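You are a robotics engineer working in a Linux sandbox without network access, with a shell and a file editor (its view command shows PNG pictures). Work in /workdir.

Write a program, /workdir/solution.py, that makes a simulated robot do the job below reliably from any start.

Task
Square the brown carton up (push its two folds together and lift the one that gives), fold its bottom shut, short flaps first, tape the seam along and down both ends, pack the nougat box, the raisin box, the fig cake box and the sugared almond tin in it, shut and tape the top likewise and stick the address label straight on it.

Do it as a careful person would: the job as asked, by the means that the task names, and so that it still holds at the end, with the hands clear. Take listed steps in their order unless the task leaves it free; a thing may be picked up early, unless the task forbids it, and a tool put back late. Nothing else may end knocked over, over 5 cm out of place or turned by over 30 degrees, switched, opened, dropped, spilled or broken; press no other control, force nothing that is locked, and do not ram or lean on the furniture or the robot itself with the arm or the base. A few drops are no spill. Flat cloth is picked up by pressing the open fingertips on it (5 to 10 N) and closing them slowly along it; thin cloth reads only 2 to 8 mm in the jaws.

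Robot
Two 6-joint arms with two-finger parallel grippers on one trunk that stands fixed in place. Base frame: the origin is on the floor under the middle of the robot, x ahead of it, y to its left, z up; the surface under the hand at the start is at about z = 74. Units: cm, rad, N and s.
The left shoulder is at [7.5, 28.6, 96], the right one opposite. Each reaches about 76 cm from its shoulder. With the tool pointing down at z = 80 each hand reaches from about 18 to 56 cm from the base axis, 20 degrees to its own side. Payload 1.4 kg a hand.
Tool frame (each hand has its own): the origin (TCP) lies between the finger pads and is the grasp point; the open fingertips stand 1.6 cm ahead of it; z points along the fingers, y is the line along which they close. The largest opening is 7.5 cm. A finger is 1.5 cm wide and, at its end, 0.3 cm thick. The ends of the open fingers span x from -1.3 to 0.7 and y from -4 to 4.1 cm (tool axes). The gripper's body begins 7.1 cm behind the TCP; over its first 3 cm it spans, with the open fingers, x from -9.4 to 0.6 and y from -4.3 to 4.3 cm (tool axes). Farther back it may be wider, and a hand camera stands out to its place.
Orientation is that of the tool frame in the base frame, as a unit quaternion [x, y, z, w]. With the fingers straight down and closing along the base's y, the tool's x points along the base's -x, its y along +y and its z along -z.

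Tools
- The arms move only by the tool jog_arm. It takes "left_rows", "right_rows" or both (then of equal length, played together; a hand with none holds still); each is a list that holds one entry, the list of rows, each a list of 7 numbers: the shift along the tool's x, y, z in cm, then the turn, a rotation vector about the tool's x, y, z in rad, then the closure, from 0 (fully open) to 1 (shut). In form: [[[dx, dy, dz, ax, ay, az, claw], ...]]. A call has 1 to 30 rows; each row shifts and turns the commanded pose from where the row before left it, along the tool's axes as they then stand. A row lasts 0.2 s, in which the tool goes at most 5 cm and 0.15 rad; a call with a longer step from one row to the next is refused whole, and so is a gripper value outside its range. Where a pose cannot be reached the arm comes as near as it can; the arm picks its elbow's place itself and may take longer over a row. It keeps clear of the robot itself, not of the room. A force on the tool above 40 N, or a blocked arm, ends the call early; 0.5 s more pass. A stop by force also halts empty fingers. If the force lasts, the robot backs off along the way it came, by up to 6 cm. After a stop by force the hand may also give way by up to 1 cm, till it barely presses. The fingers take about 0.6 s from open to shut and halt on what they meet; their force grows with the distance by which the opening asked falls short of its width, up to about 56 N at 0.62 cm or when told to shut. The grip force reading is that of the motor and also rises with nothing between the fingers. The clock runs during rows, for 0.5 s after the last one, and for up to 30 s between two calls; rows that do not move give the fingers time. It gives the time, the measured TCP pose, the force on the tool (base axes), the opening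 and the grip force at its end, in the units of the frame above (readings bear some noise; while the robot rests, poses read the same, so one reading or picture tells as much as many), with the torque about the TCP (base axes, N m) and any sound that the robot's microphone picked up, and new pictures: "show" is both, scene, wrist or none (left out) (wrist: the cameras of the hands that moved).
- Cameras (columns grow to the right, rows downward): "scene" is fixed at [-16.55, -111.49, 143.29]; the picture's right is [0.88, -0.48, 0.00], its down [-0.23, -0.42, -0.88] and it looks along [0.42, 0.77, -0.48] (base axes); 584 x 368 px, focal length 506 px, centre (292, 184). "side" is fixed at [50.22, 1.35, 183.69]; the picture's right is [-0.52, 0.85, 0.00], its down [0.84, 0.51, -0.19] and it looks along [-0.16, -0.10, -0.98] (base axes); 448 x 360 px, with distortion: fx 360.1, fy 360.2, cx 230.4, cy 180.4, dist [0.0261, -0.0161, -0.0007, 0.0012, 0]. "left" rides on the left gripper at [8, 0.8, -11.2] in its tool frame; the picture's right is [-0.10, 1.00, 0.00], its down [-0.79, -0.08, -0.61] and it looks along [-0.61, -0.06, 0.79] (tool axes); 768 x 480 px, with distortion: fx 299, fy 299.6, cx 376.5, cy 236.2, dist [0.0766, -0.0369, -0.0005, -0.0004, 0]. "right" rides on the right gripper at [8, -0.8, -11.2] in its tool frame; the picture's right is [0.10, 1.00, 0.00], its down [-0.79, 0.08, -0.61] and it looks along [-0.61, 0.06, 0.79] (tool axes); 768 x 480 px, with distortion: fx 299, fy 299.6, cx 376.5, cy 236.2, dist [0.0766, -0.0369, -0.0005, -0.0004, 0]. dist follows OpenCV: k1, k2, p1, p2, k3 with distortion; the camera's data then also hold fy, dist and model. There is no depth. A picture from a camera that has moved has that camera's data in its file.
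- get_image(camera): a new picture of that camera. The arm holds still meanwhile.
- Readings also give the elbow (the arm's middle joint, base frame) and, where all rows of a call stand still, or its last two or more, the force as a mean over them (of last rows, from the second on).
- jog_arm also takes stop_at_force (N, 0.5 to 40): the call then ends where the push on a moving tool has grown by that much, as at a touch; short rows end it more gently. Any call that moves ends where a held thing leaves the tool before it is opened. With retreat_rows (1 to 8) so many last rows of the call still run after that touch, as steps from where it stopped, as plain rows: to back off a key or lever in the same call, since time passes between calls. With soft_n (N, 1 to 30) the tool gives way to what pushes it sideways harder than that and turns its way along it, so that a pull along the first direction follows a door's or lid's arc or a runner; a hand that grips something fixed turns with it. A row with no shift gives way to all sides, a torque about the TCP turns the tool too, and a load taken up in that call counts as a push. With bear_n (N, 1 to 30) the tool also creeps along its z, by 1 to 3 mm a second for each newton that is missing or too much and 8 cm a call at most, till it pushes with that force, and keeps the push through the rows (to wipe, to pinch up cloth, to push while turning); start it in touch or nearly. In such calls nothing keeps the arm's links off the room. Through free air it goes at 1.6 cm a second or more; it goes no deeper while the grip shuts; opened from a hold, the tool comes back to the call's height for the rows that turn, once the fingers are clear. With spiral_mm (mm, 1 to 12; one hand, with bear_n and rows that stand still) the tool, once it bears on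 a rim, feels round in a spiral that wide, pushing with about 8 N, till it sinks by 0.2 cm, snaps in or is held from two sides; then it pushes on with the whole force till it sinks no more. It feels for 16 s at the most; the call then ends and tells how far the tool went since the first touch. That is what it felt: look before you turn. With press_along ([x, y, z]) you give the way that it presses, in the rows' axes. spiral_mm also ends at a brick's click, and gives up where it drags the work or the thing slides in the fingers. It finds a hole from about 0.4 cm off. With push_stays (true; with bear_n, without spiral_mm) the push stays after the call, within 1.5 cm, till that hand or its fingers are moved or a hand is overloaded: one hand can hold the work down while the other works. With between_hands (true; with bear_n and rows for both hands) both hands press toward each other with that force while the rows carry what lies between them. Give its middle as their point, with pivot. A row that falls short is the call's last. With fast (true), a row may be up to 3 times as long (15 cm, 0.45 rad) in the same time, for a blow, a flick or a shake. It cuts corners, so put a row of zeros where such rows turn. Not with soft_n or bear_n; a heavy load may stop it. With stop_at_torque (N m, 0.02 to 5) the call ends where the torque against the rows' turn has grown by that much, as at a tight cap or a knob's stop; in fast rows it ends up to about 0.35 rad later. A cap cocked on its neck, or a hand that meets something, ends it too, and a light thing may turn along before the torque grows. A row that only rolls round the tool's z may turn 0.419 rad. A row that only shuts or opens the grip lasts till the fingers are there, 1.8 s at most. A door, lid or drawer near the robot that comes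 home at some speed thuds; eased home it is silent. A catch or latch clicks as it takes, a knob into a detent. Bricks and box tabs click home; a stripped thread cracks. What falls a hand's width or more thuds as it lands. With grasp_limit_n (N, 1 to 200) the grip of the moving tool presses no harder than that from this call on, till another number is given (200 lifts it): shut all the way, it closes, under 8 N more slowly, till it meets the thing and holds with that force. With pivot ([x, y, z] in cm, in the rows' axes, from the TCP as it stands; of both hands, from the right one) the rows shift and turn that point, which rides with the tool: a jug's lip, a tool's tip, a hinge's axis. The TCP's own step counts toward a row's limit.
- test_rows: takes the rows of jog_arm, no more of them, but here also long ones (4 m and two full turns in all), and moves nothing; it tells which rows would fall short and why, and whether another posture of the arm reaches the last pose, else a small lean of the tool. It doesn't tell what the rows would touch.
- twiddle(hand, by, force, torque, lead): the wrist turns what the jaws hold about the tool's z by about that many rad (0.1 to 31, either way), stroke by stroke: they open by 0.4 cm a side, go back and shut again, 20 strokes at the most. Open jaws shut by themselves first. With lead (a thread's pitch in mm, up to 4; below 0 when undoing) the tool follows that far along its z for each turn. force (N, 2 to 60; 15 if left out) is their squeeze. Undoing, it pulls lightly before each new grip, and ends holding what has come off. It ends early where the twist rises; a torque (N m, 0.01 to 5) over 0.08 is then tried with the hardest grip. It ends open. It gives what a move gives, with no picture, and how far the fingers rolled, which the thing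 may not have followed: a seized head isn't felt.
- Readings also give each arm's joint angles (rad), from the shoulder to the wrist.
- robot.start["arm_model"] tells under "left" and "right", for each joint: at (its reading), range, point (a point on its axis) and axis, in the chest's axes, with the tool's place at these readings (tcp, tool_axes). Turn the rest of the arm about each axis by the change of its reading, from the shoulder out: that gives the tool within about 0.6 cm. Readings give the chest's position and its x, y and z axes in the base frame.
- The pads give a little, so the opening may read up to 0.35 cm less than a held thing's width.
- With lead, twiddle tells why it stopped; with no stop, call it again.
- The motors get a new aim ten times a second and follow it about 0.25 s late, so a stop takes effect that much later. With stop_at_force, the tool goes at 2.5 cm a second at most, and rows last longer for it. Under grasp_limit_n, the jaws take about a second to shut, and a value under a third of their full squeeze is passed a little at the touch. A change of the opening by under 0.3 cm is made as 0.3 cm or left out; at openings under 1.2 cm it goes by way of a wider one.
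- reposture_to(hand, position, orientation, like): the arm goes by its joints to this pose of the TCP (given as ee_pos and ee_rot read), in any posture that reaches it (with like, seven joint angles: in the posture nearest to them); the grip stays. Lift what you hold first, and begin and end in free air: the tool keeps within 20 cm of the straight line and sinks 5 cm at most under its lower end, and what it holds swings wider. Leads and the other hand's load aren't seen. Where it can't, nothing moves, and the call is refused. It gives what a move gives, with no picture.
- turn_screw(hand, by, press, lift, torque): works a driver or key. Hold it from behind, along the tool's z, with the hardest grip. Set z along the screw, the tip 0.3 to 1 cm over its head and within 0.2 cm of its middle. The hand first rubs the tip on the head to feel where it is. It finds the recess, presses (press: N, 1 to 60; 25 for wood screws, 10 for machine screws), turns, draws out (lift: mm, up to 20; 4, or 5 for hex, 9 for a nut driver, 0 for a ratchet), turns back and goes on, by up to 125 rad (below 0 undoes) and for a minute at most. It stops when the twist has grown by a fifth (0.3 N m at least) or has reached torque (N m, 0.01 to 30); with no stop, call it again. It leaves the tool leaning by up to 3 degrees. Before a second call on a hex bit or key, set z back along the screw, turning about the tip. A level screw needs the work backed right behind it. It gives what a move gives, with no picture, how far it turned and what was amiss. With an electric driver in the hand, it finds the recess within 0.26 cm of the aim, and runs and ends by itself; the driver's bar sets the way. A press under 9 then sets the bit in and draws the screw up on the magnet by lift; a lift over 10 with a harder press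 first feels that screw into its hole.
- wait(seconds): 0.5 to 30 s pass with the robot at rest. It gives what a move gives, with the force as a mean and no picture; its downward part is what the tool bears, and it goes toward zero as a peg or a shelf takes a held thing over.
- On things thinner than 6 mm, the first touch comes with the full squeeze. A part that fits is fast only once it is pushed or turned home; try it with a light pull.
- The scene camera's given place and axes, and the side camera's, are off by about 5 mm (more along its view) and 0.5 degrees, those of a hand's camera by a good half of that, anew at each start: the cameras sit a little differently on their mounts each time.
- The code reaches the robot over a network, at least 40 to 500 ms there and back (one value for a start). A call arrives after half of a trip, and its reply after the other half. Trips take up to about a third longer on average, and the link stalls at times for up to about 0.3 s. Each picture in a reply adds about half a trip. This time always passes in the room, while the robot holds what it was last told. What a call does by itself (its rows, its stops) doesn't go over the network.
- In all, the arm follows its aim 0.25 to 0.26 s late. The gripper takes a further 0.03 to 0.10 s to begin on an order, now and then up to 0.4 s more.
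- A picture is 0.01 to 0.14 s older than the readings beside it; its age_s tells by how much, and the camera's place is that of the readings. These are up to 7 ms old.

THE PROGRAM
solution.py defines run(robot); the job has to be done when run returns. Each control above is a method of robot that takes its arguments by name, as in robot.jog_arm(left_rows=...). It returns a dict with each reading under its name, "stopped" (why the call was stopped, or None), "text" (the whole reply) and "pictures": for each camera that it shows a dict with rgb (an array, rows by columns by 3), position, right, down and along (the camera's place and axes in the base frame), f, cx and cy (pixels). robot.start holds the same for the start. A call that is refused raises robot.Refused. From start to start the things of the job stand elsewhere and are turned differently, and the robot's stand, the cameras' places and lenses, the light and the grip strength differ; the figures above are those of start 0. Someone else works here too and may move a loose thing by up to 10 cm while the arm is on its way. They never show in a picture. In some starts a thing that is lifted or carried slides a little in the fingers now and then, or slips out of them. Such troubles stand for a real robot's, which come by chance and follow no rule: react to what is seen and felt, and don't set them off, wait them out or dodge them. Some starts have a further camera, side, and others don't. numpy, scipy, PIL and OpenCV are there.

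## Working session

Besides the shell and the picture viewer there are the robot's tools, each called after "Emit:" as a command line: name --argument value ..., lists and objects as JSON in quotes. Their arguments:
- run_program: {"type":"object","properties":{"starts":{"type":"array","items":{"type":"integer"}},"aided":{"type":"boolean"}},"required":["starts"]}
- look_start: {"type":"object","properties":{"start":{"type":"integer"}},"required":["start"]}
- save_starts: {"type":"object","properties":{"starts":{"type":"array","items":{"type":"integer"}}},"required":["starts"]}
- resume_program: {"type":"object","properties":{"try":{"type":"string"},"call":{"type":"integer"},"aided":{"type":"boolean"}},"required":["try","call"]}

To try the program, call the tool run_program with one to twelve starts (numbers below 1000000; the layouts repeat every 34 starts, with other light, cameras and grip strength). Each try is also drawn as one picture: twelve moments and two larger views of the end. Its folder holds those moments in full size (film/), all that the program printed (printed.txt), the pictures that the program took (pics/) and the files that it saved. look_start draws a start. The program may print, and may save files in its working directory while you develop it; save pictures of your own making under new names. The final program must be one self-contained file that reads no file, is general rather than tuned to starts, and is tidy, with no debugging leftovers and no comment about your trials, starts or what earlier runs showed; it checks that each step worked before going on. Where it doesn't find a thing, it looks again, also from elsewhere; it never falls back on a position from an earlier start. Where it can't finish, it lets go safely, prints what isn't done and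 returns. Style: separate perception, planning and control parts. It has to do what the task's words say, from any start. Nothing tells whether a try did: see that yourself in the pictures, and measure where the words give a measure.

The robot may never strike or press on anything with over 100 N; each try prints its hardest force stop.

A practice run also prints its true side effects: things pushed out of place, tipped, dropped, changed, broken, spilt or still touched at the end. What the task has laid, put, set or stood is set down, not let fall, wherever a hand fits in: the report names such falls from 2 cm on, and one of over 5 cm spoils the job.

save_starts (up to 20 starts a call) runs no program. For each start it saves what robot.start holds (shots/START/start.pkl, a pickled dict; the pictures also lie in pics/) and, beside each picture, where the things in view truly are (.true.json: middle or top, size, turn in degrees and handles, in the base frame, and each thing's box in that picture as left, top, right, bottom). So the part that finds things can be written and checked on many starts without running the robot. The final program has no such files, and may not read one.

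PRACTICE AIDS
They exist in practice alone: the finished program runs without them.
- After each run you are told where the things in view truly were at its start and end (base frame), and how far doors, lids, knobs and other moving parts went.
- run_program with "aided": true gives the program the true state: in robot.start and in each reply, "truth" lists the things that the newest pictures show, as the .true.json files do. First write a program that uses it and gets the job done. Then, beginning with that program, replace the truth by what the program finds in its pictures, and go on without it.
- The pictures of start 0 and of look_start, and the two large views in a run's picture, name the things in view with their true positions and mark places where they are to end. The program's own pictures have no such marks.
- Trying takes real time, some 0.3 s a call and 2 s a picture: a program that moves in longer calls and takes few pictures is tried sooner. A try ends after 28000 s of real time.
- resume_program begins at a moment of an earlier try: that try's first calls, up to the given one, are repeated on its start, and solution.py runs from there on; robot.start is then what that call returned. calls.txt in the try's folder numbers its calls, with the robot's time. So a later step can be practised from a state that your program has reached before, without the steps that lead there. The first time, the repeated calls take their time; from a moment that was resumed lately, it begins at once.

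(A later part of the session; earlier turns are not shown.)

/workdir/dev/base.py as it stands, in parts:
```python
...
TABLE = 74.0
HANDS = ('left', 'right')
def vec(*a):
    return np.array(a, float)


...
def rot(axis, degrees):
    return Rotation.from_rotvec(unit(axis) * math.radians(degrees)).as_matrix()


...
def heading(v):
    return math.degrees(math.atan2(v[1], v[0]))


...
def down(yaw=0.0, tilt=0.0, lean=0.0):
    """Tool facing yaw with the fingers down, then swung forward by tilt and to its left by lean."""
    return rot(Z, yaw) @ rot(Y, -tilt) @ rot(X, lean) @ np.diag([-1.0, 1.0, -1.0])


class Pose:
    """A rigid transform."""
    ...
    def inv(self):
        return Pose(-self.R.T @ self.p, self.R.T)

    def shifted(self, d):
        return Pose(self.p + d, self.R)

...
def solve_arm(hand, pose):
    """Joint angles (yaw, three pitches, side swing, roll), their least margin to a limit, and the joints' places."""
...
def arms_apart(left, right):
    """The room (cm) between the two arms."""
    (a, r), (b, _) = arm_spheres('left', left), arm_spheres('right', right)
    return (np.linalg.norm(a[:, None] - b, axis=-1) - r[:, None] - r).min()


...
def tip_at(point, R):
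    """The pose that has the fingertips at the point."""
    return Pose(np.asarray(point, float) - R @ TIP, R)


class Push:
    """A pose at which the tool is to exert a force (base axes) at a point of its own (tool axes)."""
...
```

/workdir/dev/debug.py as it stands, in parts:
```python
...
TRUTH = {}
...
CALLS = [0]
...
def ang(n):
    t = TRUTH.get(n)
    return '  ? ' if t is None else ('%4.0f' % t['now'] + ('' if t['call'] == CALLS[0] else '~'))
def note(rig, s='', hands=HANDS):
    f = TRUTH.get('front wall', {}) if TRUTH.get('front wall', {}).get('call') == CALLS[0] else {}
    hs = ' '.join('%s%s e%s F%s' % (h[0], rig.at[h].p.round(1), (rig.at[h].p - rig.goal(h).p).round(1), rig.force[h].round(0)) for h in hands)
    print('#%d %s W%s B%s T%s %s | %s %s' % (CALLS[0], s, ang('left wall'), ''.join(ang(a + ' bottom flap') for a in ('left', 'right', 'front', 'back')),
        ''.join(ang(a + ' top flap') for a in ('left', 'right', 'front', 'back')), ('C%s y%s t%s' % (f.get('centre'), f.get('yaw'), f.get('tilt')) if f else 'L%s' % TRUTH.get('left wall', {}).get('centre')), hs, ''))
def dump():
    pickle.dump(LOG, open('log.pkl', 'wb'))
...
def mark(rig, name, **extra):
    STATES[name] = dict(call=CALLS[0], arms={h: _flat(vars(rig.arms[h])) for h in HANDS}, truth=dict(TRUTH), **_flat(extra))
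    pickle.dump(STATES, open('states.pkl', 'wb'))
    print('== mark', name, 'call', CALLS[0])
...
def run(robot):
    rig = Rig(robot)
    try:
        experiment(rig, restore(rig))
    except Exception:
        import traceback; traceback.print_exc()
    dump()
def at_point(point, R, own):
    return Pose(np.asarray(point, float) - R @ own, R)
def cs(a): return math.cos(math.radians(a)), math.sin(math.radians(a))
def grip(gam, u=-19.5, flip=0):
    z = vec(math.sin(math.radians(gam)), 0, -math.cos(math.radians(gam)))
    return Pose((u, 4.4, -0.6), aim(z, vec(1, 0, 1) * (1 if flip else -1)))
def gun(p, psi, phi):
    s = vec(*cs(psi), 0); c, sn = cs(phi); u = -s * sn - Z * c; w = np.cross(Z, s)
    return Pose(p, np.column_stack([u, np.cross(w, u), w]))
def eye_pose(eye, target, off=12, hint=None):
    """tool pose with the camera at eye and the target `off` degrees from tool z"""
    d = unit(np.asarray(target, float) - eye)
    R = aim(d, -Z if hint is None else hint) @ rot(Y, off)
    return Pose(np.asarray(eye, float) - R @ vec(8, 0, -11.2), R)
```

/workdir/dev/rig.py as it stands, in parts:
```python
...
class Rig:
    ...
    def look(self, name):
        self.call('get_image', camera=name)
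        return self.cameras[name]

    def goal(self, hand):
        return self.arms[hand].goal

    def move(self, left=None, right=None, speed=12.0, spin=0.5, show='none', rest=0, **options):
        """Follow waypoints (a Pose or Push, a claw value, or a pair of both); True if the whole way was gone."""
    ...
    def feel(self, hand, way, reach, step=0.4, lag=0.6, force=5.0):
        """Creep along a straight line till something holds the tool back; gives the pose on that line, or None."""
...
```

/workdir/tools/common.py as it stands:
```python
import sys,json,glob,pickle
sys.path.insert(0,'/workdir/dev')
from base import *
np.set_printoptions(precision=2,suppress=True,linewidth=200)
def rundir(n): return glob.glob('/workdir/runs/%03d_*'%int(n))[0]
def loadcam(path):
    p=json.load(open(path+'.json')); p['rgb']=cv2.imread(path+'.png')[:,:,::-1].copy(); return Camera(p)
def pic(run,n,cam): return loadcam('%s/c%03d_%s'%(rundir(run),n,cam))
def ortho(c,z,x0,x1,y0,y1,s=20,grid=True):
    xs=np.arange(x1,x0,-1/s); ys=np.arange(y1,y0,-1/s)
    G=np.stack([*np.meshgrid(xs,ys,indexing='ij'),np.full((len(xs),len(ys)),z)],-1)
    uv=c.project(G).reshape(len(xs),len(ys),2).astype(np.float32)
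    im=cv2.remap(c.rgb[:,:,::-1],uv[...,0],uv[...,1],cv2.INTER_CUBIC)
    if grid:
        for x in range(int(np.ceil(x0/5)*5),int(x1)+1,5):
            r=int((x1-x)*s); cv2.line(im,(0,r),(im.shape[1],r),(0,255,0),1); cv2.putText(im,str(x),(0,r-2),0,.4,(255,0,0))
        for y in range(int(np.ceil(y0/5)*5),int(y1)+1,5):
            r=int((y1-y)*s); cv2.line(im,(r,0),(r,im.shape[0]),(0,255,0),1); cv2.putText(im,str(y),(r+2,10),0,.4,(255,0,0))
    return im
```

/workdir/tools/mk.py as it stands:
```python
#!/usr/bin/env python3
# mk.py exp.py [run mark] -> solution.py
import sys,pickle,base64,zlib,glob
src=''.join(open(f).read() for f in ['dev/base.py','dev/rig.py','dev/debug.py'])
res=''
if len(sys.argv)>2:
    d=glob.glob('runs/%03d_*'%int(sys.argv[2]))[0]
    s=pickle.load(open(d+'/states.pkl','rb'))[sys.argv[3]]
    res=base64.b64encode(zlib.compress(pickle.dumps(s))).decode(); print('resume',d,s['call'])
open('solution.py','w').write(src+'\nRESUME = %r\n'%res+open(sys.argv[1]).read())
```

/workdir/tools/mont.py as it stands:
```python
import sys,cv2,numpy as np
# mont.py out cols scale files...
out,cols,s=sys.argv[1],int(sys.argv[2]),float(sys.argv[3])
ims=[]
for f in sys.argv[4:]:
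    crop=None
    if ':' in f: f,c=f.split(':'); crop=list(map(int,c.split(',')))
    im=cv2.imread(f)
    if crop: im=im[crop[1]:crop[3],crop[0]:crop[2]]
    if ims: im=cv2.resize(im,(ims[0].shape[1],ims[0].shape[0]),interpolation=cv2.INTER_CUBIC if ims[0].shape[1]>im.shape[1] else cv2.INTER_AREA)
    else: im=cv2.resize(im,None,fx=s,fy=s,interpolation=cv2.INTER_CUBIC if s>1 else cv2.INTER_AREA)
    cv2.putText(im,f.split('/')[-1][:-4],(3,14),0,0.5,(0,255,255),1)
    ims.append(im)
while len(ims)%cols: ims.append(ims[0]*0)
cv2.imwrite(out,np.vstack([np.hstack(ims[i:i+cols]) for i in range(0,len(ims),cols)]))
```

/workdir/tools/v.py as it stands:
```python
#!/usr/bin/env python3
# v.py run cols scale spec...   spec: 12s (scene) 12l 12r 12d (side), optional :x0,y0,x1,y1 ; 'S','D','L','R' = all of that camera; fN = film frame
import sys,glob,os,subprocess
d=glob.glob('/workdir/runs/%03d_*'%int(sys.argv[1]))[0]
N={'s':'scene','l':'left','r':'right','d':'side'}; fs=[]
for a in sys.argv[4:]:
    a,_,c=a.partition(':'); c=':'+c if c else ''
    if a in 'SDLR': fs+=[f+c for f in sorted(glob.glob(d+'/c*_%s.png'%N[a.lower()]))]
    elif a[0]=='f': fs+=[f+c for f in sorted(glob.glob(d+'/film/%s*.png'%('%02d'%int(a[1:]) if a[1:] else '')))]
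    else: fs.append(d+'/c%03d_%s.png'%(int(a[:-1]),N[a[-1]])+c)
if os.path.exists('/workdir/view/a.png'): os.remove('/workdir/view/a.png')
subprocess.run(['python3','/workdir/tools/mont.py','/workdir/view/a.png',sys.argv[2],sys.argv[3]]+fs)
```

View /workdir/view/a.png

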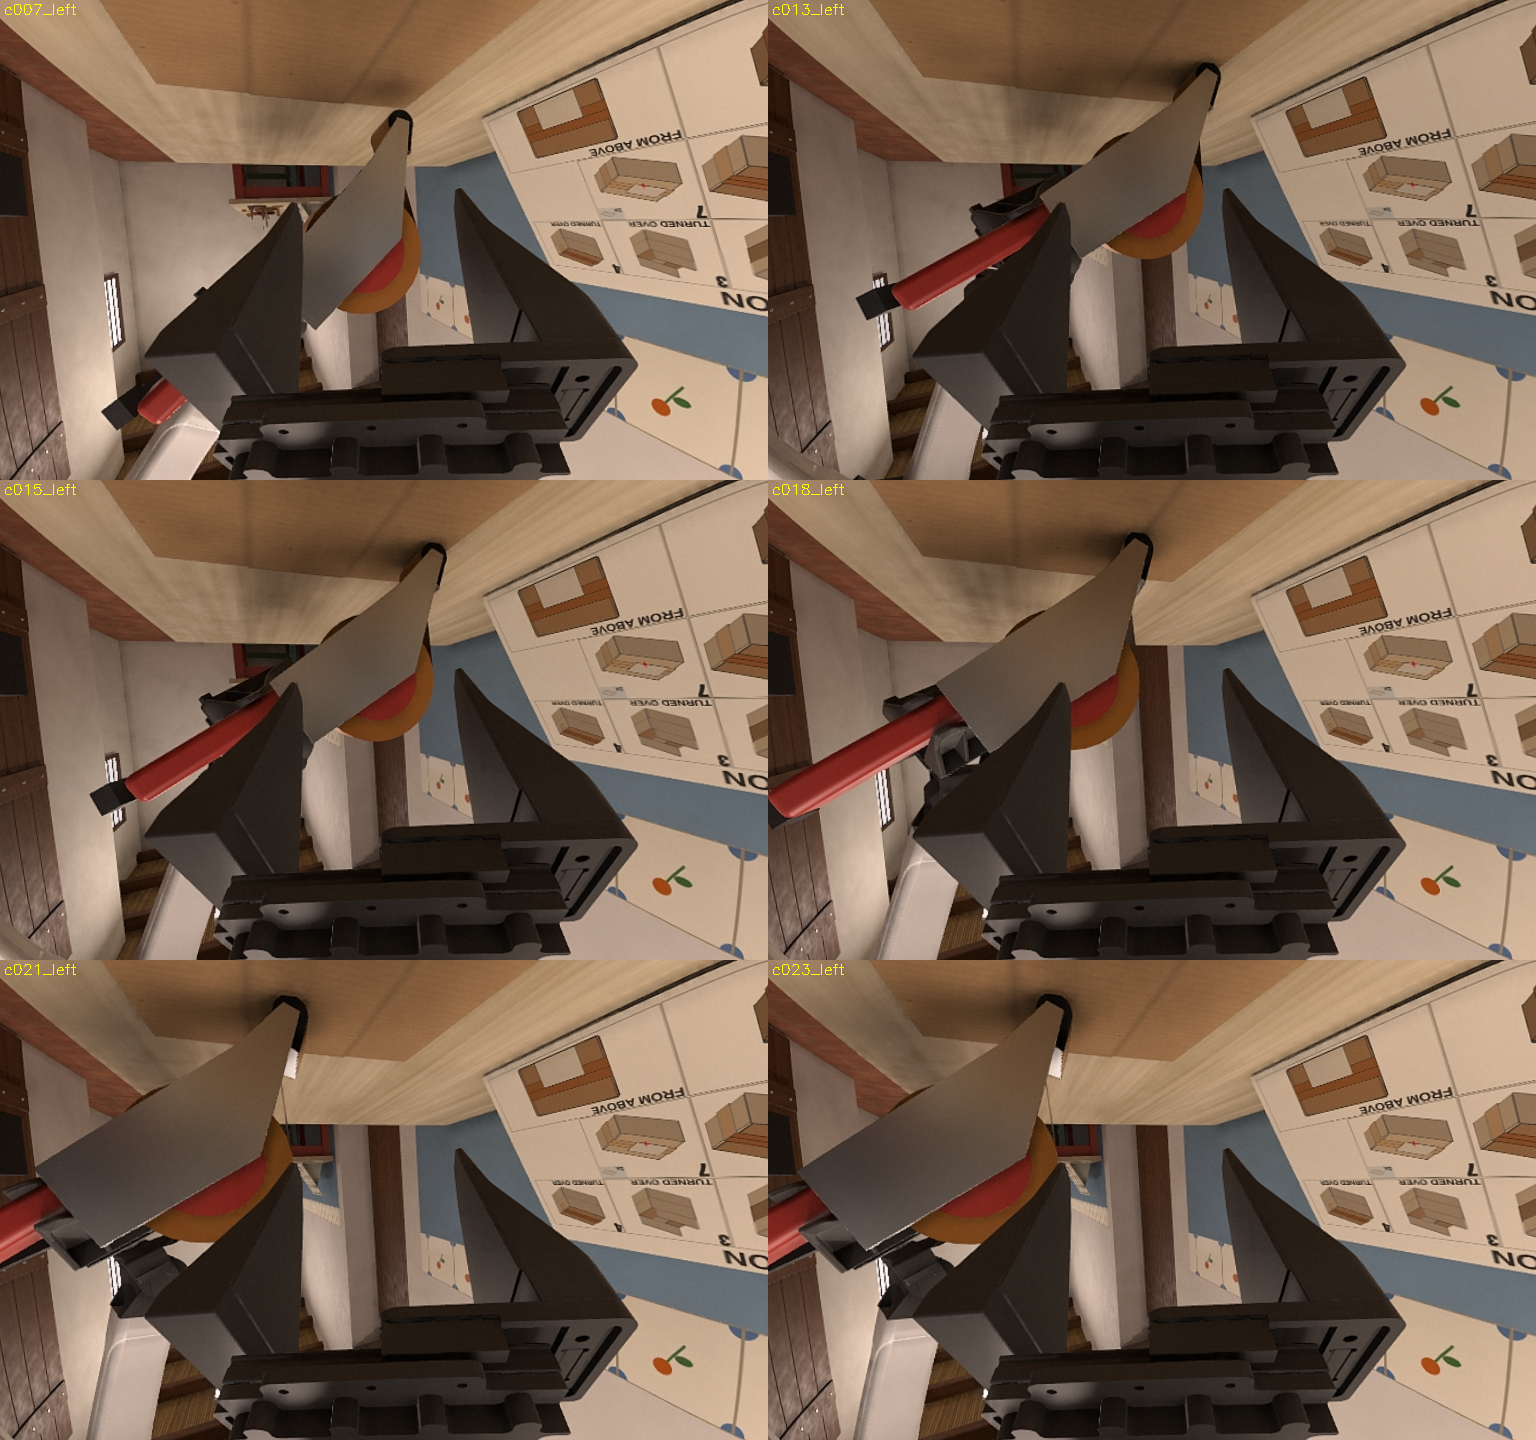

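```bash
cd /workdir; cat > dev/exp.py <<'E'
def experiment(rig, s):
    G = grip(30)
    own = G.inv().p
    H = lambda x, y, z, phi=60, psi=185: gun(vec(x, y, z), psi, phi) @ G
    E = eye_pose(vec(36, 24, 90), vec(46, -1, 76))
    rig.move(left=E, speed=20)
    W = vec(0, 0, 4)
    for y, phi, x0, x1 in ((-1, 60, 47, 41.5), (-1, 40, 48, 43), (-1, 80, 48, 44)):
        print(phi, [round(solve_arm('right', H(x, y, 76, phi))[1], 2) for x in (x0, x1)], arms_apart(E, H(x1, y, 76, phi)))
        rig.move(right=Push(H(x0, y, 81, phi), W, (0, 0, 5)), rest=1)
        rig.move(right=Push(H(x0, y, 76.3, phi), W, (0, 0, 5)), speed=3, rest=1)
        rig.move(right=Push(H(x0, y, 76.2, phi), (0, 0, -9), own), speed=3, rest=5); print(rig.at['right'] @ own, rig.force['right'], rig.reply.get('sound'))
        rig.look('left')
        rig.move(right=Push(H(x1, y, 76.2, phi), (0, 0, -9), own), speed=3, rest=2); print(rig.at['right'] @ own, rig.force['right'], rig.reply.get('sound'))
        rig.move(right=Push(H(x1, y, 81, phi), W, (0, 0, 5)), speed=4, rest=1); rig.look('left'); note(rig, 'up', ['right'])
    print(rig.reply['text'][-300:]); print(sorted(TRUTH))
E
python3 tools/mk.py dev/exp.py 31 over
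cat > /tmp/t.py <<'E'
import sys; sys.path.insert(0,'/workdir/tools')
from common import *
exec(open('/workdir/dev/debug.py').read().split('def run(robot)')[1].split('dump()')[1])
G=grip(30)
for phi in (0,20,30,40,60,80,100):
    print(phi,[round(solve_arm('right',gun(vec(x,-1,76),185,phi)@G)[1],2) for x in (48,41)])
E
python3 /tmp/t.py
```

```text
resume runs/031_start8 7
0 [np.float64(0.12), np.float64(0.04)]
20 [np.float64(0.12), np.float64(0.04)]
30 [np.float64(0.13), np.float64(0.05)]
40 [np.float64(0.16), np.float64(0.09)]
60 [np.float64(0.25), np.float64(0.02)]
80 [np.float64(-0.54), np.float64(-0.93)]
100 [np.float64(-0.96), np.float64(-1.24)]
```

Emit:
resume_program --try "031_start8" --call 7 --aided true

```text
start 8: the program ran to its end; ended at 53 s after 22 calls; force stops 0; side effects: pc gun is still touched; picture: runs/032_start8/film.png
truly, at the start (base frame, cm): brown carton middle [44.7, -4.5, 74.2], turned -90.0 degrees; nougat box middle [39.6, 37.1, 75.2], turned -98.0 degrees; brown carton inside top [40.5, -4.5, 81.8], turned -90.0 degrees; raisin box middle [32.9, 23.4, 75.8], turned 22.0 degrees; fig cake box middle [29.1, 12.1, 75.5], turned 95.0 degrees; sugared almond tin middle [50.3, 34.2, 76.9], turned -42.0 degrees; address label middle [55.2, 23.0, 81.5], turned -90.0 degrees; brown carton front bottom flap middle [36.1, -4.5, 74.2], turned to 0.0 degrees (shut 90.0, open 0.0); brown carton left bottom flap middle [36.5, -1.0, 74.8], turned to 0.0 degrees (shut 90.0, open 0.0); brown carton back bottom flap middle [36.1, -19.5, 75.1], turned to 0.0 degrees (shut 90.0, open 0.0); brown carton left wall middle [44.7, -1.0, 74.8], turned to 2.0 degrees (shut 90.0, open 0.0); brown carton right bottom flap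 middle [36.5, -23.0, 74.4], turned to -0.0 degrees (shut 90.0, open 0.0); label feeder middle [57.8, 23.0, 77.7], turned -90.0 degrees; brown carton back wall middle [44.7, -19.5, 75.1], turned to 178.0 degrees (shut 90.0, open 0.0); brown carton right wall middle [44.7, -23.0, 74.4], turned to 2.0 degrees (shut 90.0, open 0.0); brown carton left top flap middle [52.9, -1.0, 74.8], turned to 0.0 degrees (shut 90.0, open 0.0)
truly, at the end (base frame, cm): brown carton middle [44.7, -4.5, 74.2], turned -90.0 degrees; nougat box middle [39.6, 37.1, 75.2], turned -98.0 degrees; brown carton inside top [40.5, -4.5, 81.8], turned -90.0 degrees; raisin box middle [32.9, 23.4, 75.8], turned 22.0 degrees; fig cake box middle [29.1, 12.1, 75.5], turned 95.0 degrees; sugared almond tin middle [50.3, 34.2, 76.9], turned -42.0 degrees; address label middle [55.2, 23.0, 81.5], turned -90.0 degrees; red tape gun middle [37.4, -3.0, 87.1], turned 0.0 degrees; brown carton left bottom flap middle [36.5, -1.0, 74.8], turned to 0.0 degrees (shut 90.0, open 0.0); brown carton front bottom flap middle [36.1, -4.5, 74.2], turned to 0.0 degrees (shut 90.0, open 0.0); brown carton left wall middle [44.7, -1.0, 74.8], turned to 2.0 degrees (shut 90.0, open 0.0); brown carton left top flap middle [52.9, -1.0, 74.8], turned to 0.3 degrees (shut 90.0, open 0.0); brown carton back bottom flap middle [36.1, -19.5, 75.1], turned to 0.0 degrees (shut 90.0, open 0.0); label feeder middle [57.8, 23.0, 77.7], turned -90.0 degrees; brown carton front top flap middle [53.3, -4.5, 74.2], turned to 0.0 degrees (shut 90.0, open 0.0); brown carton right bottom flap middle [36.5, -23.0, 74.4], turned to -0.0 degrees (shut 90.0, open 0.0)
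truly, parts that move: brown carton front bottom flap turns from 90 (shut) to 0 (open) degrees: 0 at the start, 0 to 0 on the way, 0 at the end; brown carton left bottom flap turns from 90 (shut) to 0 (open) degrees: 0 at the start, 0 to 0 on the way, 0 at the end; brown carton back bottom flap turns from 90 (shut) to 0 (open) degrees: 0 at the start, 0 to 0 on the way, 0 at the end; brown carton left wall turns from 90 (shut) to 0 (open) degrees: 2 at the start, 2 to 2 on the way, 2 at the end; brown carton right bottom flap turns from 90 (shut) to 0 (open) degrees: -0 at the start, -0 to -0 on the way, -0 at the end; brown carton back wall turns from 90 (shut) to 0 (open) degrees: 178 at the start, 178 to 178 on the way, 178 at the end; brown carton right wall turns from 90 (shut) to 0 (open) degrees: 2 at the start, 2 to 2 on the way, 2 at the end; brown carton left top flap turns from 90 (shut) to 0 (open) degrees: 0 at the start, 0 to 0.3 on the way, 0.3 at the end
60 [np.float64(0.24), np.float64(0.04)] 18.077078402479778
[47.14 -0.83 76.67] [-1.6 -0.8  6.8] None
[42.14 -1.37 76.64] [ 2.  -0.3  3.4] None
#15 up W   2 B   0  -0   0   0 T   0  -0~   0   0~ C[44.7, -4.5, 74.2] y-90.0 t0 | r[26.8 -1.8 94.2] e[-0.  -0.2 -0.3] F[ 0. -1. -5.] 
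40 [np.float64(0.16), np.float64(0.11)] 13.205869332660251
[48.18 -0.55 76.83] [-1.6 -0.4  9. ] None
[44.34 -1.32 76.97] [2.  0.1 5.9] None
#22 up W   2 B   0  -0~   0   0 T   0  -0~   0   0~ C[44.7, -4.5, 74.2] y-90.0 t0 | r[33.8 -1.3 98.5] e[-0.  -0.1 -0.3] F[-0.  0. -6.] 
80 [np.float64(-0.54), np.float64(-0.75)] 20.257327417472776
!! #23 right row 6 (row 6: joint 4 at its end (1 is at the shoulder); short by 1.3 cm and 0.07 rad)
!! #24 right row 1 (row 1: joint 4 at its end (1 is at the shoulder); short by 0.6 cm and 0.017 rad)
!! #25 right row 2 (row 2: joint 4 at its end (1 is at the shoulder); short by 1.1 cm and 0.0 rad)
[46.33 -1.66 77.61] [-0.9  1.1 -4.4] None
!! #27 right row 1 (row 1: joint 4 at its end (1 is at the shoulder); short by 0.9 cm and 0.0 rad)
[46.35 -1.7  77.51] [ 0.   0.1 -2. ] None
!! #28 right row 1 (row 1: joint 4 at its end (1 is at the shoulder); short by 0.8 cm and 0.035 rad)
#29 up W   2 B   0  -0   0   0 T   0  -0~   0   0~ C[44.7, -4.5, 74.2] y-90.0 t0 | r[30.1 -2.  89.2] e[0. 0. 0.] F[ 1. -0. -4.] 
taken
['address label', 'back bottom flap', 'back top flap', 'back wall', 'fig cake box', 'front bottom flap', 'front top flap', 'front wall', 'inside', 'label feeder', 'left bottom flap', 'left top flap', 'left wall', 'nougat box', 'raisin box', 'red tape gun', 'right bottom flap', 'right top flap', 'right wall', 'sugared almond tin']
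```

```bash
cd /workdir; python3 tools/v.py 32 2 1 L
```

```text
(no output)
```

View /workdir/view/a.png

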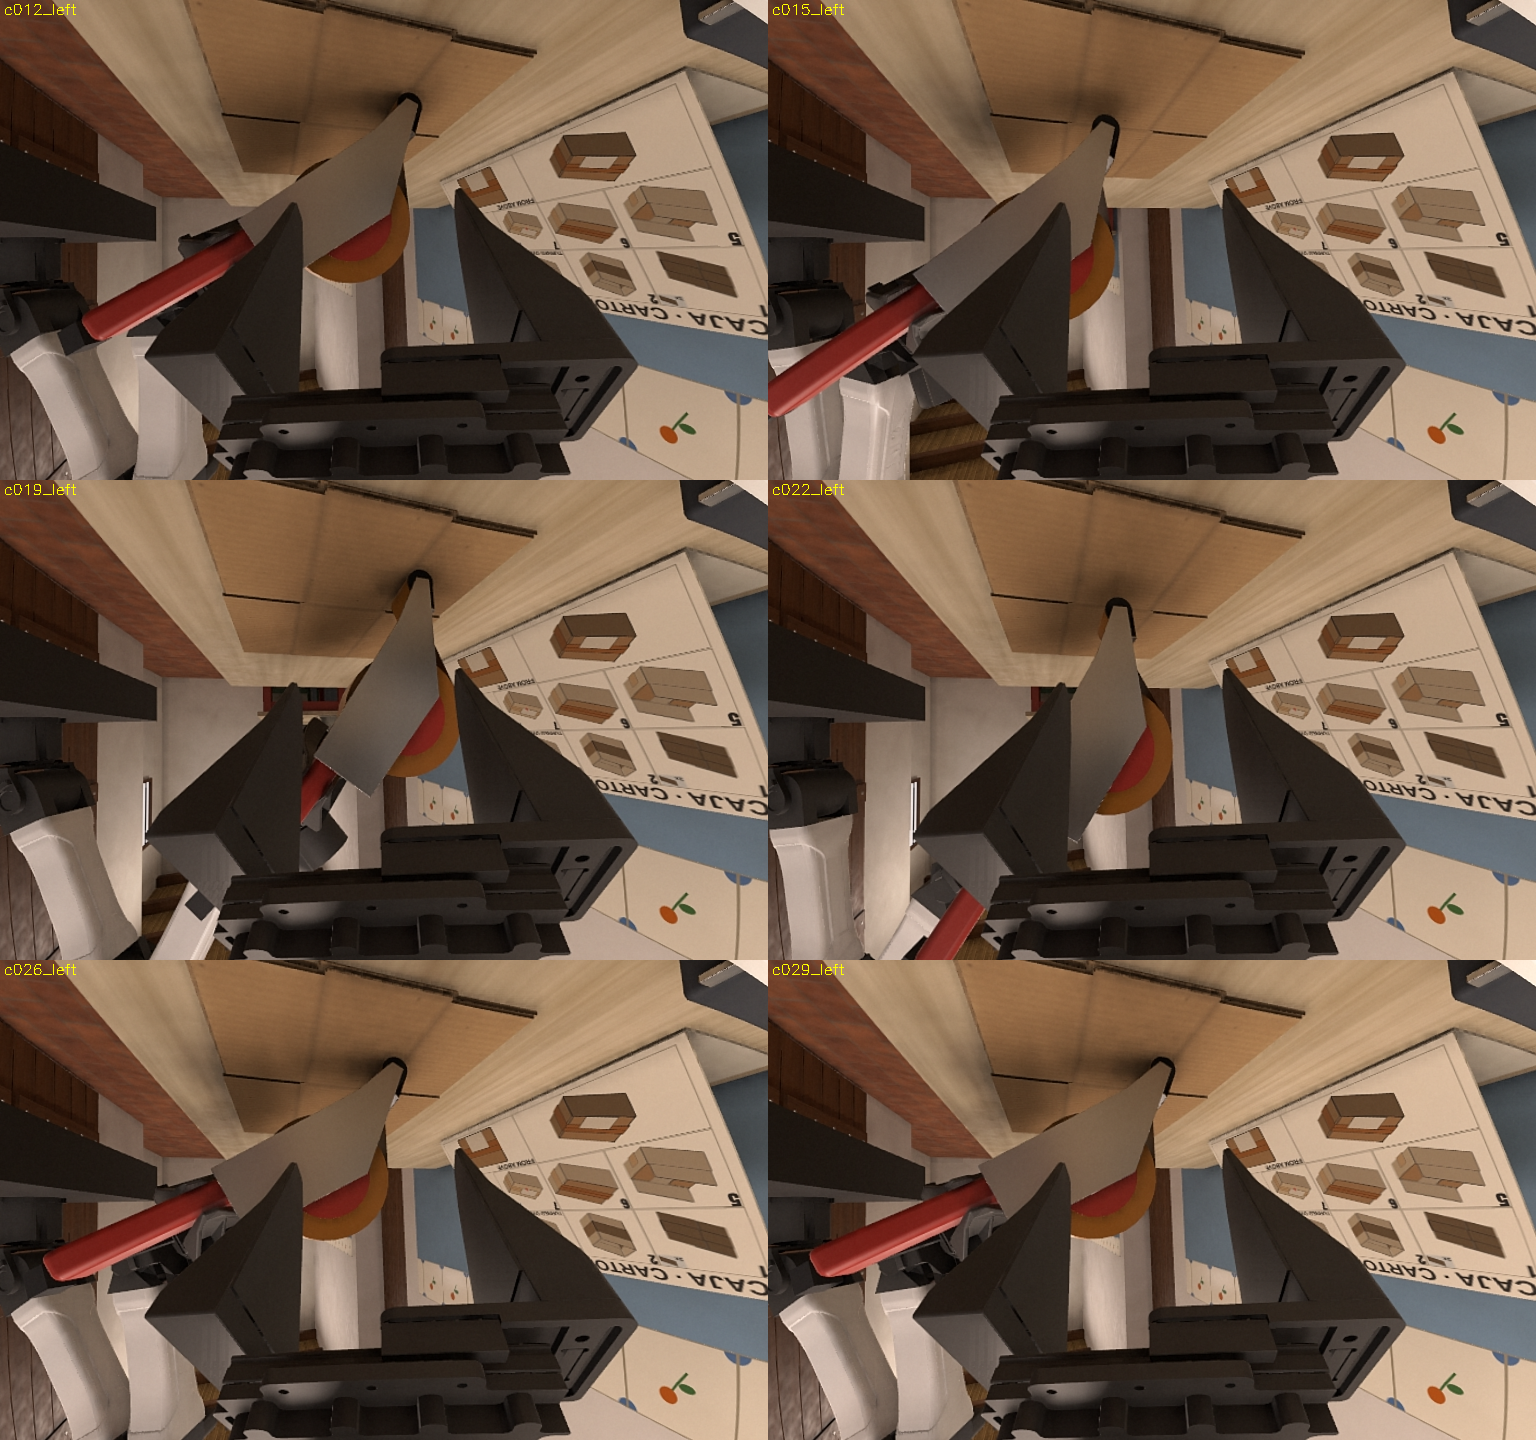

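```bash
cd /workdir; python3 tools/mont.py view/a.png 4 3 runs/032_start8/c019_left.png:350,70,470,230 runs/032_start8/c022_left.png:290,100,410,260 runs/032_start8/c015_left.png:270,100,390,260 runs/031_start8/c021_left.png:210,20,330,180; ls runs/007*/ | head -40; grep -l "right" runs/*/calls.txt | head -0
```

```text
calls.txt
film
film.png
log.pkl
pics
printed.txt
solution.py
```

View /workdir/view/a.png

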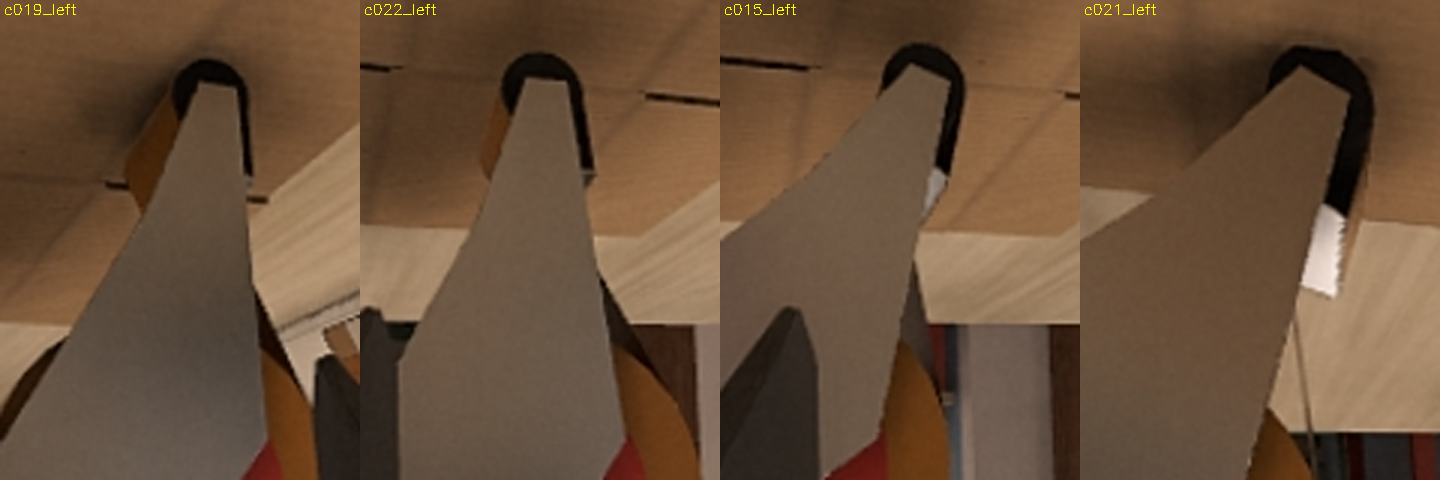

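```bash
cd /workdir
cat >> dev/debug.py <<'E'
def true_parts(fresh=True):
    T = {k: v for k, v in TRUTH.items() if not fresh or v['call'] == CALLS[0]}
    th = next((T[k]['now'] for k in ('left wall', 'right wall') if k in T), TRUTH['left wall']['now'])
    d = vec(-cs(th)[0], cs(th)[1], 0); n = vec(cs(th)[1], cs(th)[0], 0)
    mid = {'front': (vec(0, -7.5, 0), -Y), 'back': (vec(0, -7.5, 0) + 15 * d, Y), 'left': (vec(11, -7.5, 0) + 7.5 * d, n), 'right': (vec(-11, -7.5, 0) + 7.5 * d, -n)}
    a, b = [], []
    for w, (c, out) in mid.items():
        if w + ' wall' in T: a.append(c); b.append(T[w + ' wall']['centre'])
        for end, sg in (('bottom', -1), ('top', 1)):
            t = T.get('%s %s flap' % (w, end))
            if t:
                co, si = cs(t['now'])
                a.append(c + Z * sg * ((4.8 if w in ('front', 'back') else 4.4) + 3.75 * co) - out * 3.75 * si); b.append(t['centre'])
    return np.array(a), np.array(b, float), th
def true_carton():
    """Frame K of the front wall and the wall angle."""
    a, b, th = true_parts()
    if len(a) < 4: a, b, th = true_parts(False)
    R = Rotation.align_vectors(b - b.mean(0), a - a.mean(0))[0].as_matrix()
    return Pose(b.mean(0) - R @ a.mean(0), R), th
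def true_flat():
    """Frame F (on the table under fold B, at the bottom hinge)."""
    K, th = true_carton()
    p = K @ vec(-11, -7.5, -4.8)
    return Pose((p[0], p[1], TABLE), rot(Z, heading(K.R[:, 2])))
def kn(rig, s='', hands=HANDS):
    K, th = true_carton()
    hs = ' '.join('%s%s e%s F%s' % (h[0], rig.at[h].p.round(1), (rig.at[h].p - rig.goal(h).p).round(1), rig.force[h].round(0)) for h in hands)
    c = K @ vec(-7.5 * cs(th)[0], -7.5 + 7.5 * cs(th)[1], 0)
    print(re.sub(r'(?<=\d)\.(?=[ \]])', '', re.sub(r'\[ +', '[', re.sub(' +', ' ', '#%d %s W%.0f B%s T%s c%s x%s z%s | %s' % (CALLS[0], s, th, ''.join(' ' + ang(a + ' bottom flap') for a in ('left', 'right', 'front', 'back')),
        ''.join(' ' + ang(a + ' top flap') for a in ('left', 'right', 'front', 'back')), c.round(1), K.R[:, 0].round(2), K.R[:, 2].round(2), hs)))))
E
cat > dev/exp.py <<'E'
def skim(rig, h, poses, own, want):
    for P in poses:
        rig.move(**{h: P}, speed=2.5, rest=1)
        rig.arms[h].trim = rig.arms[h].trim + 0.8 * Z * (want - (rig.at[h] @ own)[2])
def experiment(rig, s):
    F = true_flat(); print(F.p, heading(F.R[:, 0]))
    RL = rot(Z, -55) @ rot(Y, -30) @ down(35)
    RR = lambda t: rot(Y, -t) @ down(-90)
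    own = vec(-0.25, 0.3, 1.6)
    y = -2.5
    T = lambda x, z, t=32, y=y: F @ at_point((x, y, z), RR(t), own)
    press = F @ tip_at((7, 1.5, 1.1), RL)
    if not s:
        print(arms_apart(press, T(-1, 7, 42)), solve_arm('right', T(-8.8, .5))[:2])
        rig.move(left=(press.shifted(Z * 6), 1), right=(T(-9, 12), 1), speed=20)
        rig.move(left=press.shifted(Z * 1.5), right=T(-9, 2.2), rest=1)
        rig.move(left=press, speed=2.5, rest=1)
        rig.move(left=Push(press, (-2, 0, -16)), right=T(-8.8, 1.3), rest=1); kn(rig, 'press')
        P = rig.feel('right', -Z, 2, step=0.3, force=3.5); z = (P @ own)[2] - TABLE + 0.3
        skim(rig, 'right', [T(x, z) for x in (-8.8, -8.5, -8.1, -7.8)], own, TABLE + z); kn(rig, 'near %.2f' % z, ['right'])
        def P(a, t, fa, fn, r=7.4):
            c, sn = cs(a)
            return Push(T(-r * c, z + r * sn + 0.4 * (1 - c), t), F.R @ (vec(sn, 0, c) * fn + vec(c, 0, -sn) * fa), own)
        rig.move(right=P(0, 32, 5, 0), speed=2.5, rest=1)
        for a, t, fa, fn, r in [(15, 38, 5, 4, 7.4), (30, 42, 4, 6, 7.3), (50, 42, 3, 6.5, 7.2), (70, 42, 1, 6.5, 7)]:
            rig.move(right=P(a, t, fa, fn, r), speed=4, rest=1); kn(rig, 'lift%d' % a, ['right'])
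        F = true_flat()
        pin = T(-4, 0.4, 42, -6)
        rig.move(right=[P(45, 42, 0, 0, 7), T(-4.5, 2.2, 42), pin.shifted(Z * 1.2)], speed=6, rest=1, show='scene'); kn(rig, 'back', ['right'])
        rig.move(right=pin, left=press.shifted(Z), speed=2.5)
        g = 3.5
        own = vec(-0.25, g / 2, 1.6)
        U = lambda y, z, lean=32, yaw=0: F @ at_point((1.5, y, z), rot(Z, yaw) @ rot(X, -lean) @ down(0, 8), own)
        rig.move(right=Push(pin, (0, 0, -18)), left=[press.shifted(Z * 4), (U(23.8, 4), 1 - g / 7.5), U(23.8, 1.3)], rest=1); kn(rig, 'pin')
        P = rig.feel('left', -Z, 2, step=0.3, force=3.5)
        rig.move(left=P.shifted(Z * 0.3), rest=1)
        P = rig.feel('left', -F.R[:, 1], 4, force=3.5); kn(rig, 'fold', ['left'])
        _, y0, z = F.inv() @ (P @ own); print(y0, z)
        mark(rig, 'fold', F=F, y0=y0, z=z)
    else:
        F, y0, z = s['F'], s['y0'], s['z']
    g = 3.5
    own = vec(-0.25, g / 2, 1.6)
    U = lambda y, z, lean=32, yaw=0: F @ at_point((1.5, y, z), rot(Z, yaw) @ rot(X, -lean) @ down(0, 8), own)
    def Q(a, lean, fa, fn, dr=0, yaw=0):
        c, sn = cs(a); r = 22.2 + dr
        return Push(U(y0 - 22.2 + r * c, z + r * sn, lean, yaw), F.R @ (vec(0, -sn, c) * fn - vec(0, c, sn) * fa), own)
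    rig.move(left=Q(0, 32, 3, 0), speed=2.5, rest=1)
    for a, lean, fa, fn, r, yaw in [(5, 42, 3, 1, 0, 0), (12, 58, 3, 1.5, -.3, 5), (22, 66, 2, 2, -1, 15), (40, 66, 1, 2, -1.5, 20), (60, 64, 0, 2, -2, 25), (80, 62, 0, 2, -2.3, 25), (95, 62, 0, 2, -2.5, 25)]:
        rig.move(left=Q(a, lean, fa, fn, r, yaw), speed=6, rest=1, show='scene' if a in (22, 60, 95) else 'none'); kn(rig, 'open%d' % a, ['left'])
    for a in (75, 105, 80, 115, 80):
        rig.move(left=Q(a, 62, 0, 2 if a > 90 else 0, -2.5, 25), speed=8, rest=2); kn(rig, 'open%d' % a, ['left'])
    rig.look('scene'); rig.look('right')
    mark(rig, 'open', F=F, y0=y0, z=z)
E
python3 tools/mk.py dev/exp.py
```

```text
(no output)
```

Emit:
run_program --starts '[8]' --aided true

```text
start 8: the program ran to its end; ended at 70 s after 42 calls; force stops 0; side effects: pc carton right bottom is still touched; pc carton front bottom is still touched; picture: runs/033_start8/film.png
truly, at the start (base frame, cm): brown carton middle [44.7, -4.5, 74.2], turned -90.0 degrees; nougat box middle [39.6, 37.1, 75.2], turned -98.0 degrees; brown carton inside top [40.5, -4.5, 81.8], turned -90.0 degrees; raisin box middle [32.9, 23.4, 75.8], turned 22.0 degrees; fig cake box middle [29.1, 12.1, 75.5], turned 95.0 degrees; sugared almond tin middle [50.3, 34.2, 76.9], turned -42.0 degrees; address label middle [55.2, 23.0, 81.5], turned -90.0 degrees; brown carton front bottom flap middle [36.1, -4.5, 74.2], turned to 0.0 degrees (shut 90.0, open 0.0); brown carton left bottom flap middle [36.5, -1.0, 74.8], turned to 0.0 degrees (shut 90.0, open 0.0); brown carton back bottom flap middle [36.1, -19.5, 75.1], turned to 0.0 degrees (shut 90.0, open 0.0); brown carton left wall middle [44.7, -1.0, 74.8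], turned to 2.0 degrees (shut 90.0, open 0.0); brown carton right bottom flap middle [36.5, -23.0, 74.4], turned to -0.0 degrees (shut 90.0, open 0.0); label feeder middle [57.8, 23.0, 77.7], turned -90.0 degrees; brown carton back wall middle [44.7, -19.5, 75.1], turned to 178.0 degrees (shut 90.0, open 0.0); brown carton right wall middle [44.7, -23.0, 74.4], turned to 2.0 degrees (shut 90.0, open 0.0); brown carton left top flap middle [52.9, -1.0, 74.8], turned to 0.0 degrees (shut 90.0, open 0.0)
truly, at the end (base frame, cm): brown carton middle [48.4, -19.2, 84.9], turned 105.0 degrees; nougat box middle [39.6, 37.1, 75.2], turned -98.0 degrees; brown carton inside top [45.7, -27.1, 82.4], turned 105.0 degrees; raisin box middle [32.9, 23.4, 75.8], turned 22.0 degrees; fig cake box middle [29.1, 12.1, 75.5], turned 95.0 degrees; sugared almond tin middle [50.3, 34.2, 76.9], turned -42.0 degrees; address label middle [55.2, 23.0, 81.5], turned -90.0 degrees; brown carton right bottom flap middle [41.0, -24.9, 74.3], turned to -2.5 degrees (shut 90.0, open 0.0); brown carton front bottom flap middle [40.0, -21.1, 85.0], turned to 2.5 degrees (shut 90.0, open 0.0); brown carton right wall middle [49.0, -23.2, 74.3], turned to 109.2 degrees (shut 90.0, open 0.0); brown carton front top flap middle [56.9, -17.5, 84.7], turned to 1.1 degrees (shut 90.0, open 0.0); brown carton back bottom flap middle [43.6, -37.1, 84.5], turned to -20.2 degrees (shut 90.0, open 0.0); brown carton right top flap middle [57.1, -21.5, 74.2], turned to 1.4 degrees (shut 90.0, open 0.0); brown carton left bottom flap middle [42.9, -31.9, 95.6], turned to 0.0 degrees (shut 90.0, open 0.0); brown carton left wall middle [50.9, -30.2, 95.4], turned to 109.2 degrees (shut 90.0, open 0.0);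 brown carton back wall middle [51.5, -34.2, 84.8], turned to 70.8 degrees (shut 90.0, open 0.0)
truly, parts that move: brown carton front bottom flap turns from 90 (shut) to 0 (open) degrees: 0 at the start, 0 to 2.5 on the way, 2.5 at the end; brown carton left bottom flap turns from 90 (shut) to 0 (open) degrees: 0 at the start, 0 to 0 on the way, 0 at the end; brown carton back bottom flap turns from 90 (shut) to 0 (open) degrees: 0 at the start, -57.3 to 0.5 on the way, -20.2 at the end; brown carton left wall turns from 90 (shut) to 0 (open) degrees: 2 at the start, 2 to 116.7 on the way, 109.2 at the end; brown carton right bottom flap turns from 90 (shut) to 0 (open) degrees: -0 at the start, -4.9 to 2 on the way, -2.5 at the end; brown carton back wall turns from 90 (shut) to 0 (open) degrees: 178 at the start, 63.3 to 178 on the way, 70.8 at the end; brown carton right wall turns from 90 (shut) to 0 (open) degrees: 2 at the start, 2 to 116.7 on the way, 109.2 at the end; brown carton left top flap turns from 90 (shut) to 0 (open) degrees: 0 at the start, -2.5 to 0 on the way, -1.2 at the end
2 B 0~ -0 0 -33 T -2 ? 3 -2 c[45.8 -12.5 74.9] x[-0.05 1 -0 ] z[1 0.05 -0.04] | r[34.1 -18.5 81.8] e[0.1 -0.8 -0.1] F[-6 -2 -5]
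#14 lift70 W2 B 0~ -0 0 -57 T -1 ? 1 -1 c[46.3 -12.5 74.7] x[-0.08 1 -0 ] z[1 0.08 -0 ] | r[36.7 -18.7 83.4] e[0.5 -0.9 0.3] F[-5 -1 -2]
#15 back W2 B 0~ -0 0 -29 T -1 ? 1 -1 c[46.2 -12.8 74.6] x[-0.14 0.99 -0 ] z[0.99 0.14 0.01] | r[36.1 -21.3 76.7] e[-0.8 1.2 0.1] F[-2 1 2]
#17 pin W2 B 0 -0 0 -30 T -1 ? 1 -1~ c[46.7 -12.4 74.7] x[-0.2 0.98 0.04] z[0.98 0.2 -0 ] | l[40.8 7 77.3] e[-0.2 0.2 -0.2] F[-1 -0 1] r[37.1 -21.6 76 ] e[0.2 0.9 0.6] F[-4 1 18]
#27 fold W2 B 0 -0 0 -30 T -1 ? 1 -1~ c[46.7 -12.4 74.7] x[-0.2 0.98 0.04] z[0.98 0.2 -0 ] | l[41.4 4.8 76.8] e[0.2 -0 -0.1] F[1 4 4]
21.784941765270506 0.6097945928295587
== mark fold call 27
#29 open5 W6 B 0 -0 0 -27 T -1 ? 1 -1~ c[46.7 -12.5 75.6] x[-0.2 0.97 0.11] z[0.98 0.2 -0 ] | l[41 4 78.9] e[-0.2 -1.1 0 ] F[1 1 -1]
#30 open12 W12 B 0 -0 0 -27 T -1 ? 1 -1~ c[46.8 -12.7 76.7] x[-0.2 0.96 0.22] z[0.98 0.2 -0 ] | l[40.8 4.2 81.4] e[-0.3 -0.8 -0.1] F[1 0 -2]
#31 open22 W22 B 0 -0 0 -27 T -1 ? 1 -1~ c[46.9 -13.2 78.5] x[-0.19 0.91 0.38] z[0.98 0.2 -0 ] | l[40.8 2.8 84.7] e[-0.3 -0.7 -0.1] F[2 1 -2]
#32 open40 W40 B 0 0 0 -27 T -1 ? 1 -1~ c[47.2 -14.9 81.4] x[-0.16 0.75 0.64] z[0.98 0.2 0.01] | l[41.2 -0.8 90.3] e[-0.1 -0.4 0.1] F[0 2 -1]
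#33 open60 W60 B 0 1 0 -27 T -1 ? 1 -1~ c[47.6 -17.8 83.9] x[-0.12 0.49 0.86] z[0.98 0.2 0.02] | l[41.8 -6.4 94.6] e[-0 -0.2 0.3] F[-0 1 -1]
#34 open80 W81 B 0 2 0 -27 T -1 ? 1 -1~ c[48.2 -21.5 85.4] x[-0.07 0.15 0.99] z[0.98 0.2 0.03] | l[42.5 -13.3 97.1] e[0.2 -0.3 0.6] F[-1 2 -0]
#35 open95 W96 B 0 2 0 -27 T -1 ? 1 -1~ c[48.9 -24.4 85.4] x[-0.01 -0.11 0.99] z[0.98 0.21 0.03] | l[42.6 -18.6 97.3] e[-0.1 -0.5 0.8] F[-1 3 1]
#36 open75 W76 B 0 -0 0 -27 T -1 ? 1 -1~ c[48.4 -20.6 85.1] x[-0.05 0.24 0.97] z[0.98 0.2 0 ] | l[42.2 -11.5 96.7] e[-0 -0.2 0.8] F[0 -0 -0]
#37 open105 W106 B 0 -3 0 -27 T -1 ? 1 -1~ c[49.8 -26 85.1] x[0.08 -0.26 0.96] z[0.98 0.21 -0.02] | l[43.4 -21.6 96.8] e[0.4 -0.1 0.9] F[-1 3 1]
#38 open80 W82 B 0 -0 0 -27 T -1 ? 1 -1~ c[48.7 -21.6 85.3] x[-0.03 0.14 0.99] z[0.98 0.21 -0 ] | l[42.2 -13.4 97.1] e[-0.1 -0.4 0.8] F[0 -0 1]
#39 open115 W117 B 0 -5 0 -19 T -1 ? 1 -1~ c[50.4 -28 84.4] x[0.12 -0.43 0.89] z[0.98 0.21 -0.04] | l[43.5 -24.9 95.3] e[0.3 -0.2 0.6] F[-1 4 2]
#40 open80 W109 B 0 -2 2 -20 T -1 ? 1 -1~ c[50 -26.7 84.9] x[0.09 -0.32 0.94] z[0.98 0.21 -0.02] | l[42.3 -13 96 ] e[-0 -0 -0.3] F[2 -1 -1]
== mark open call 42
```

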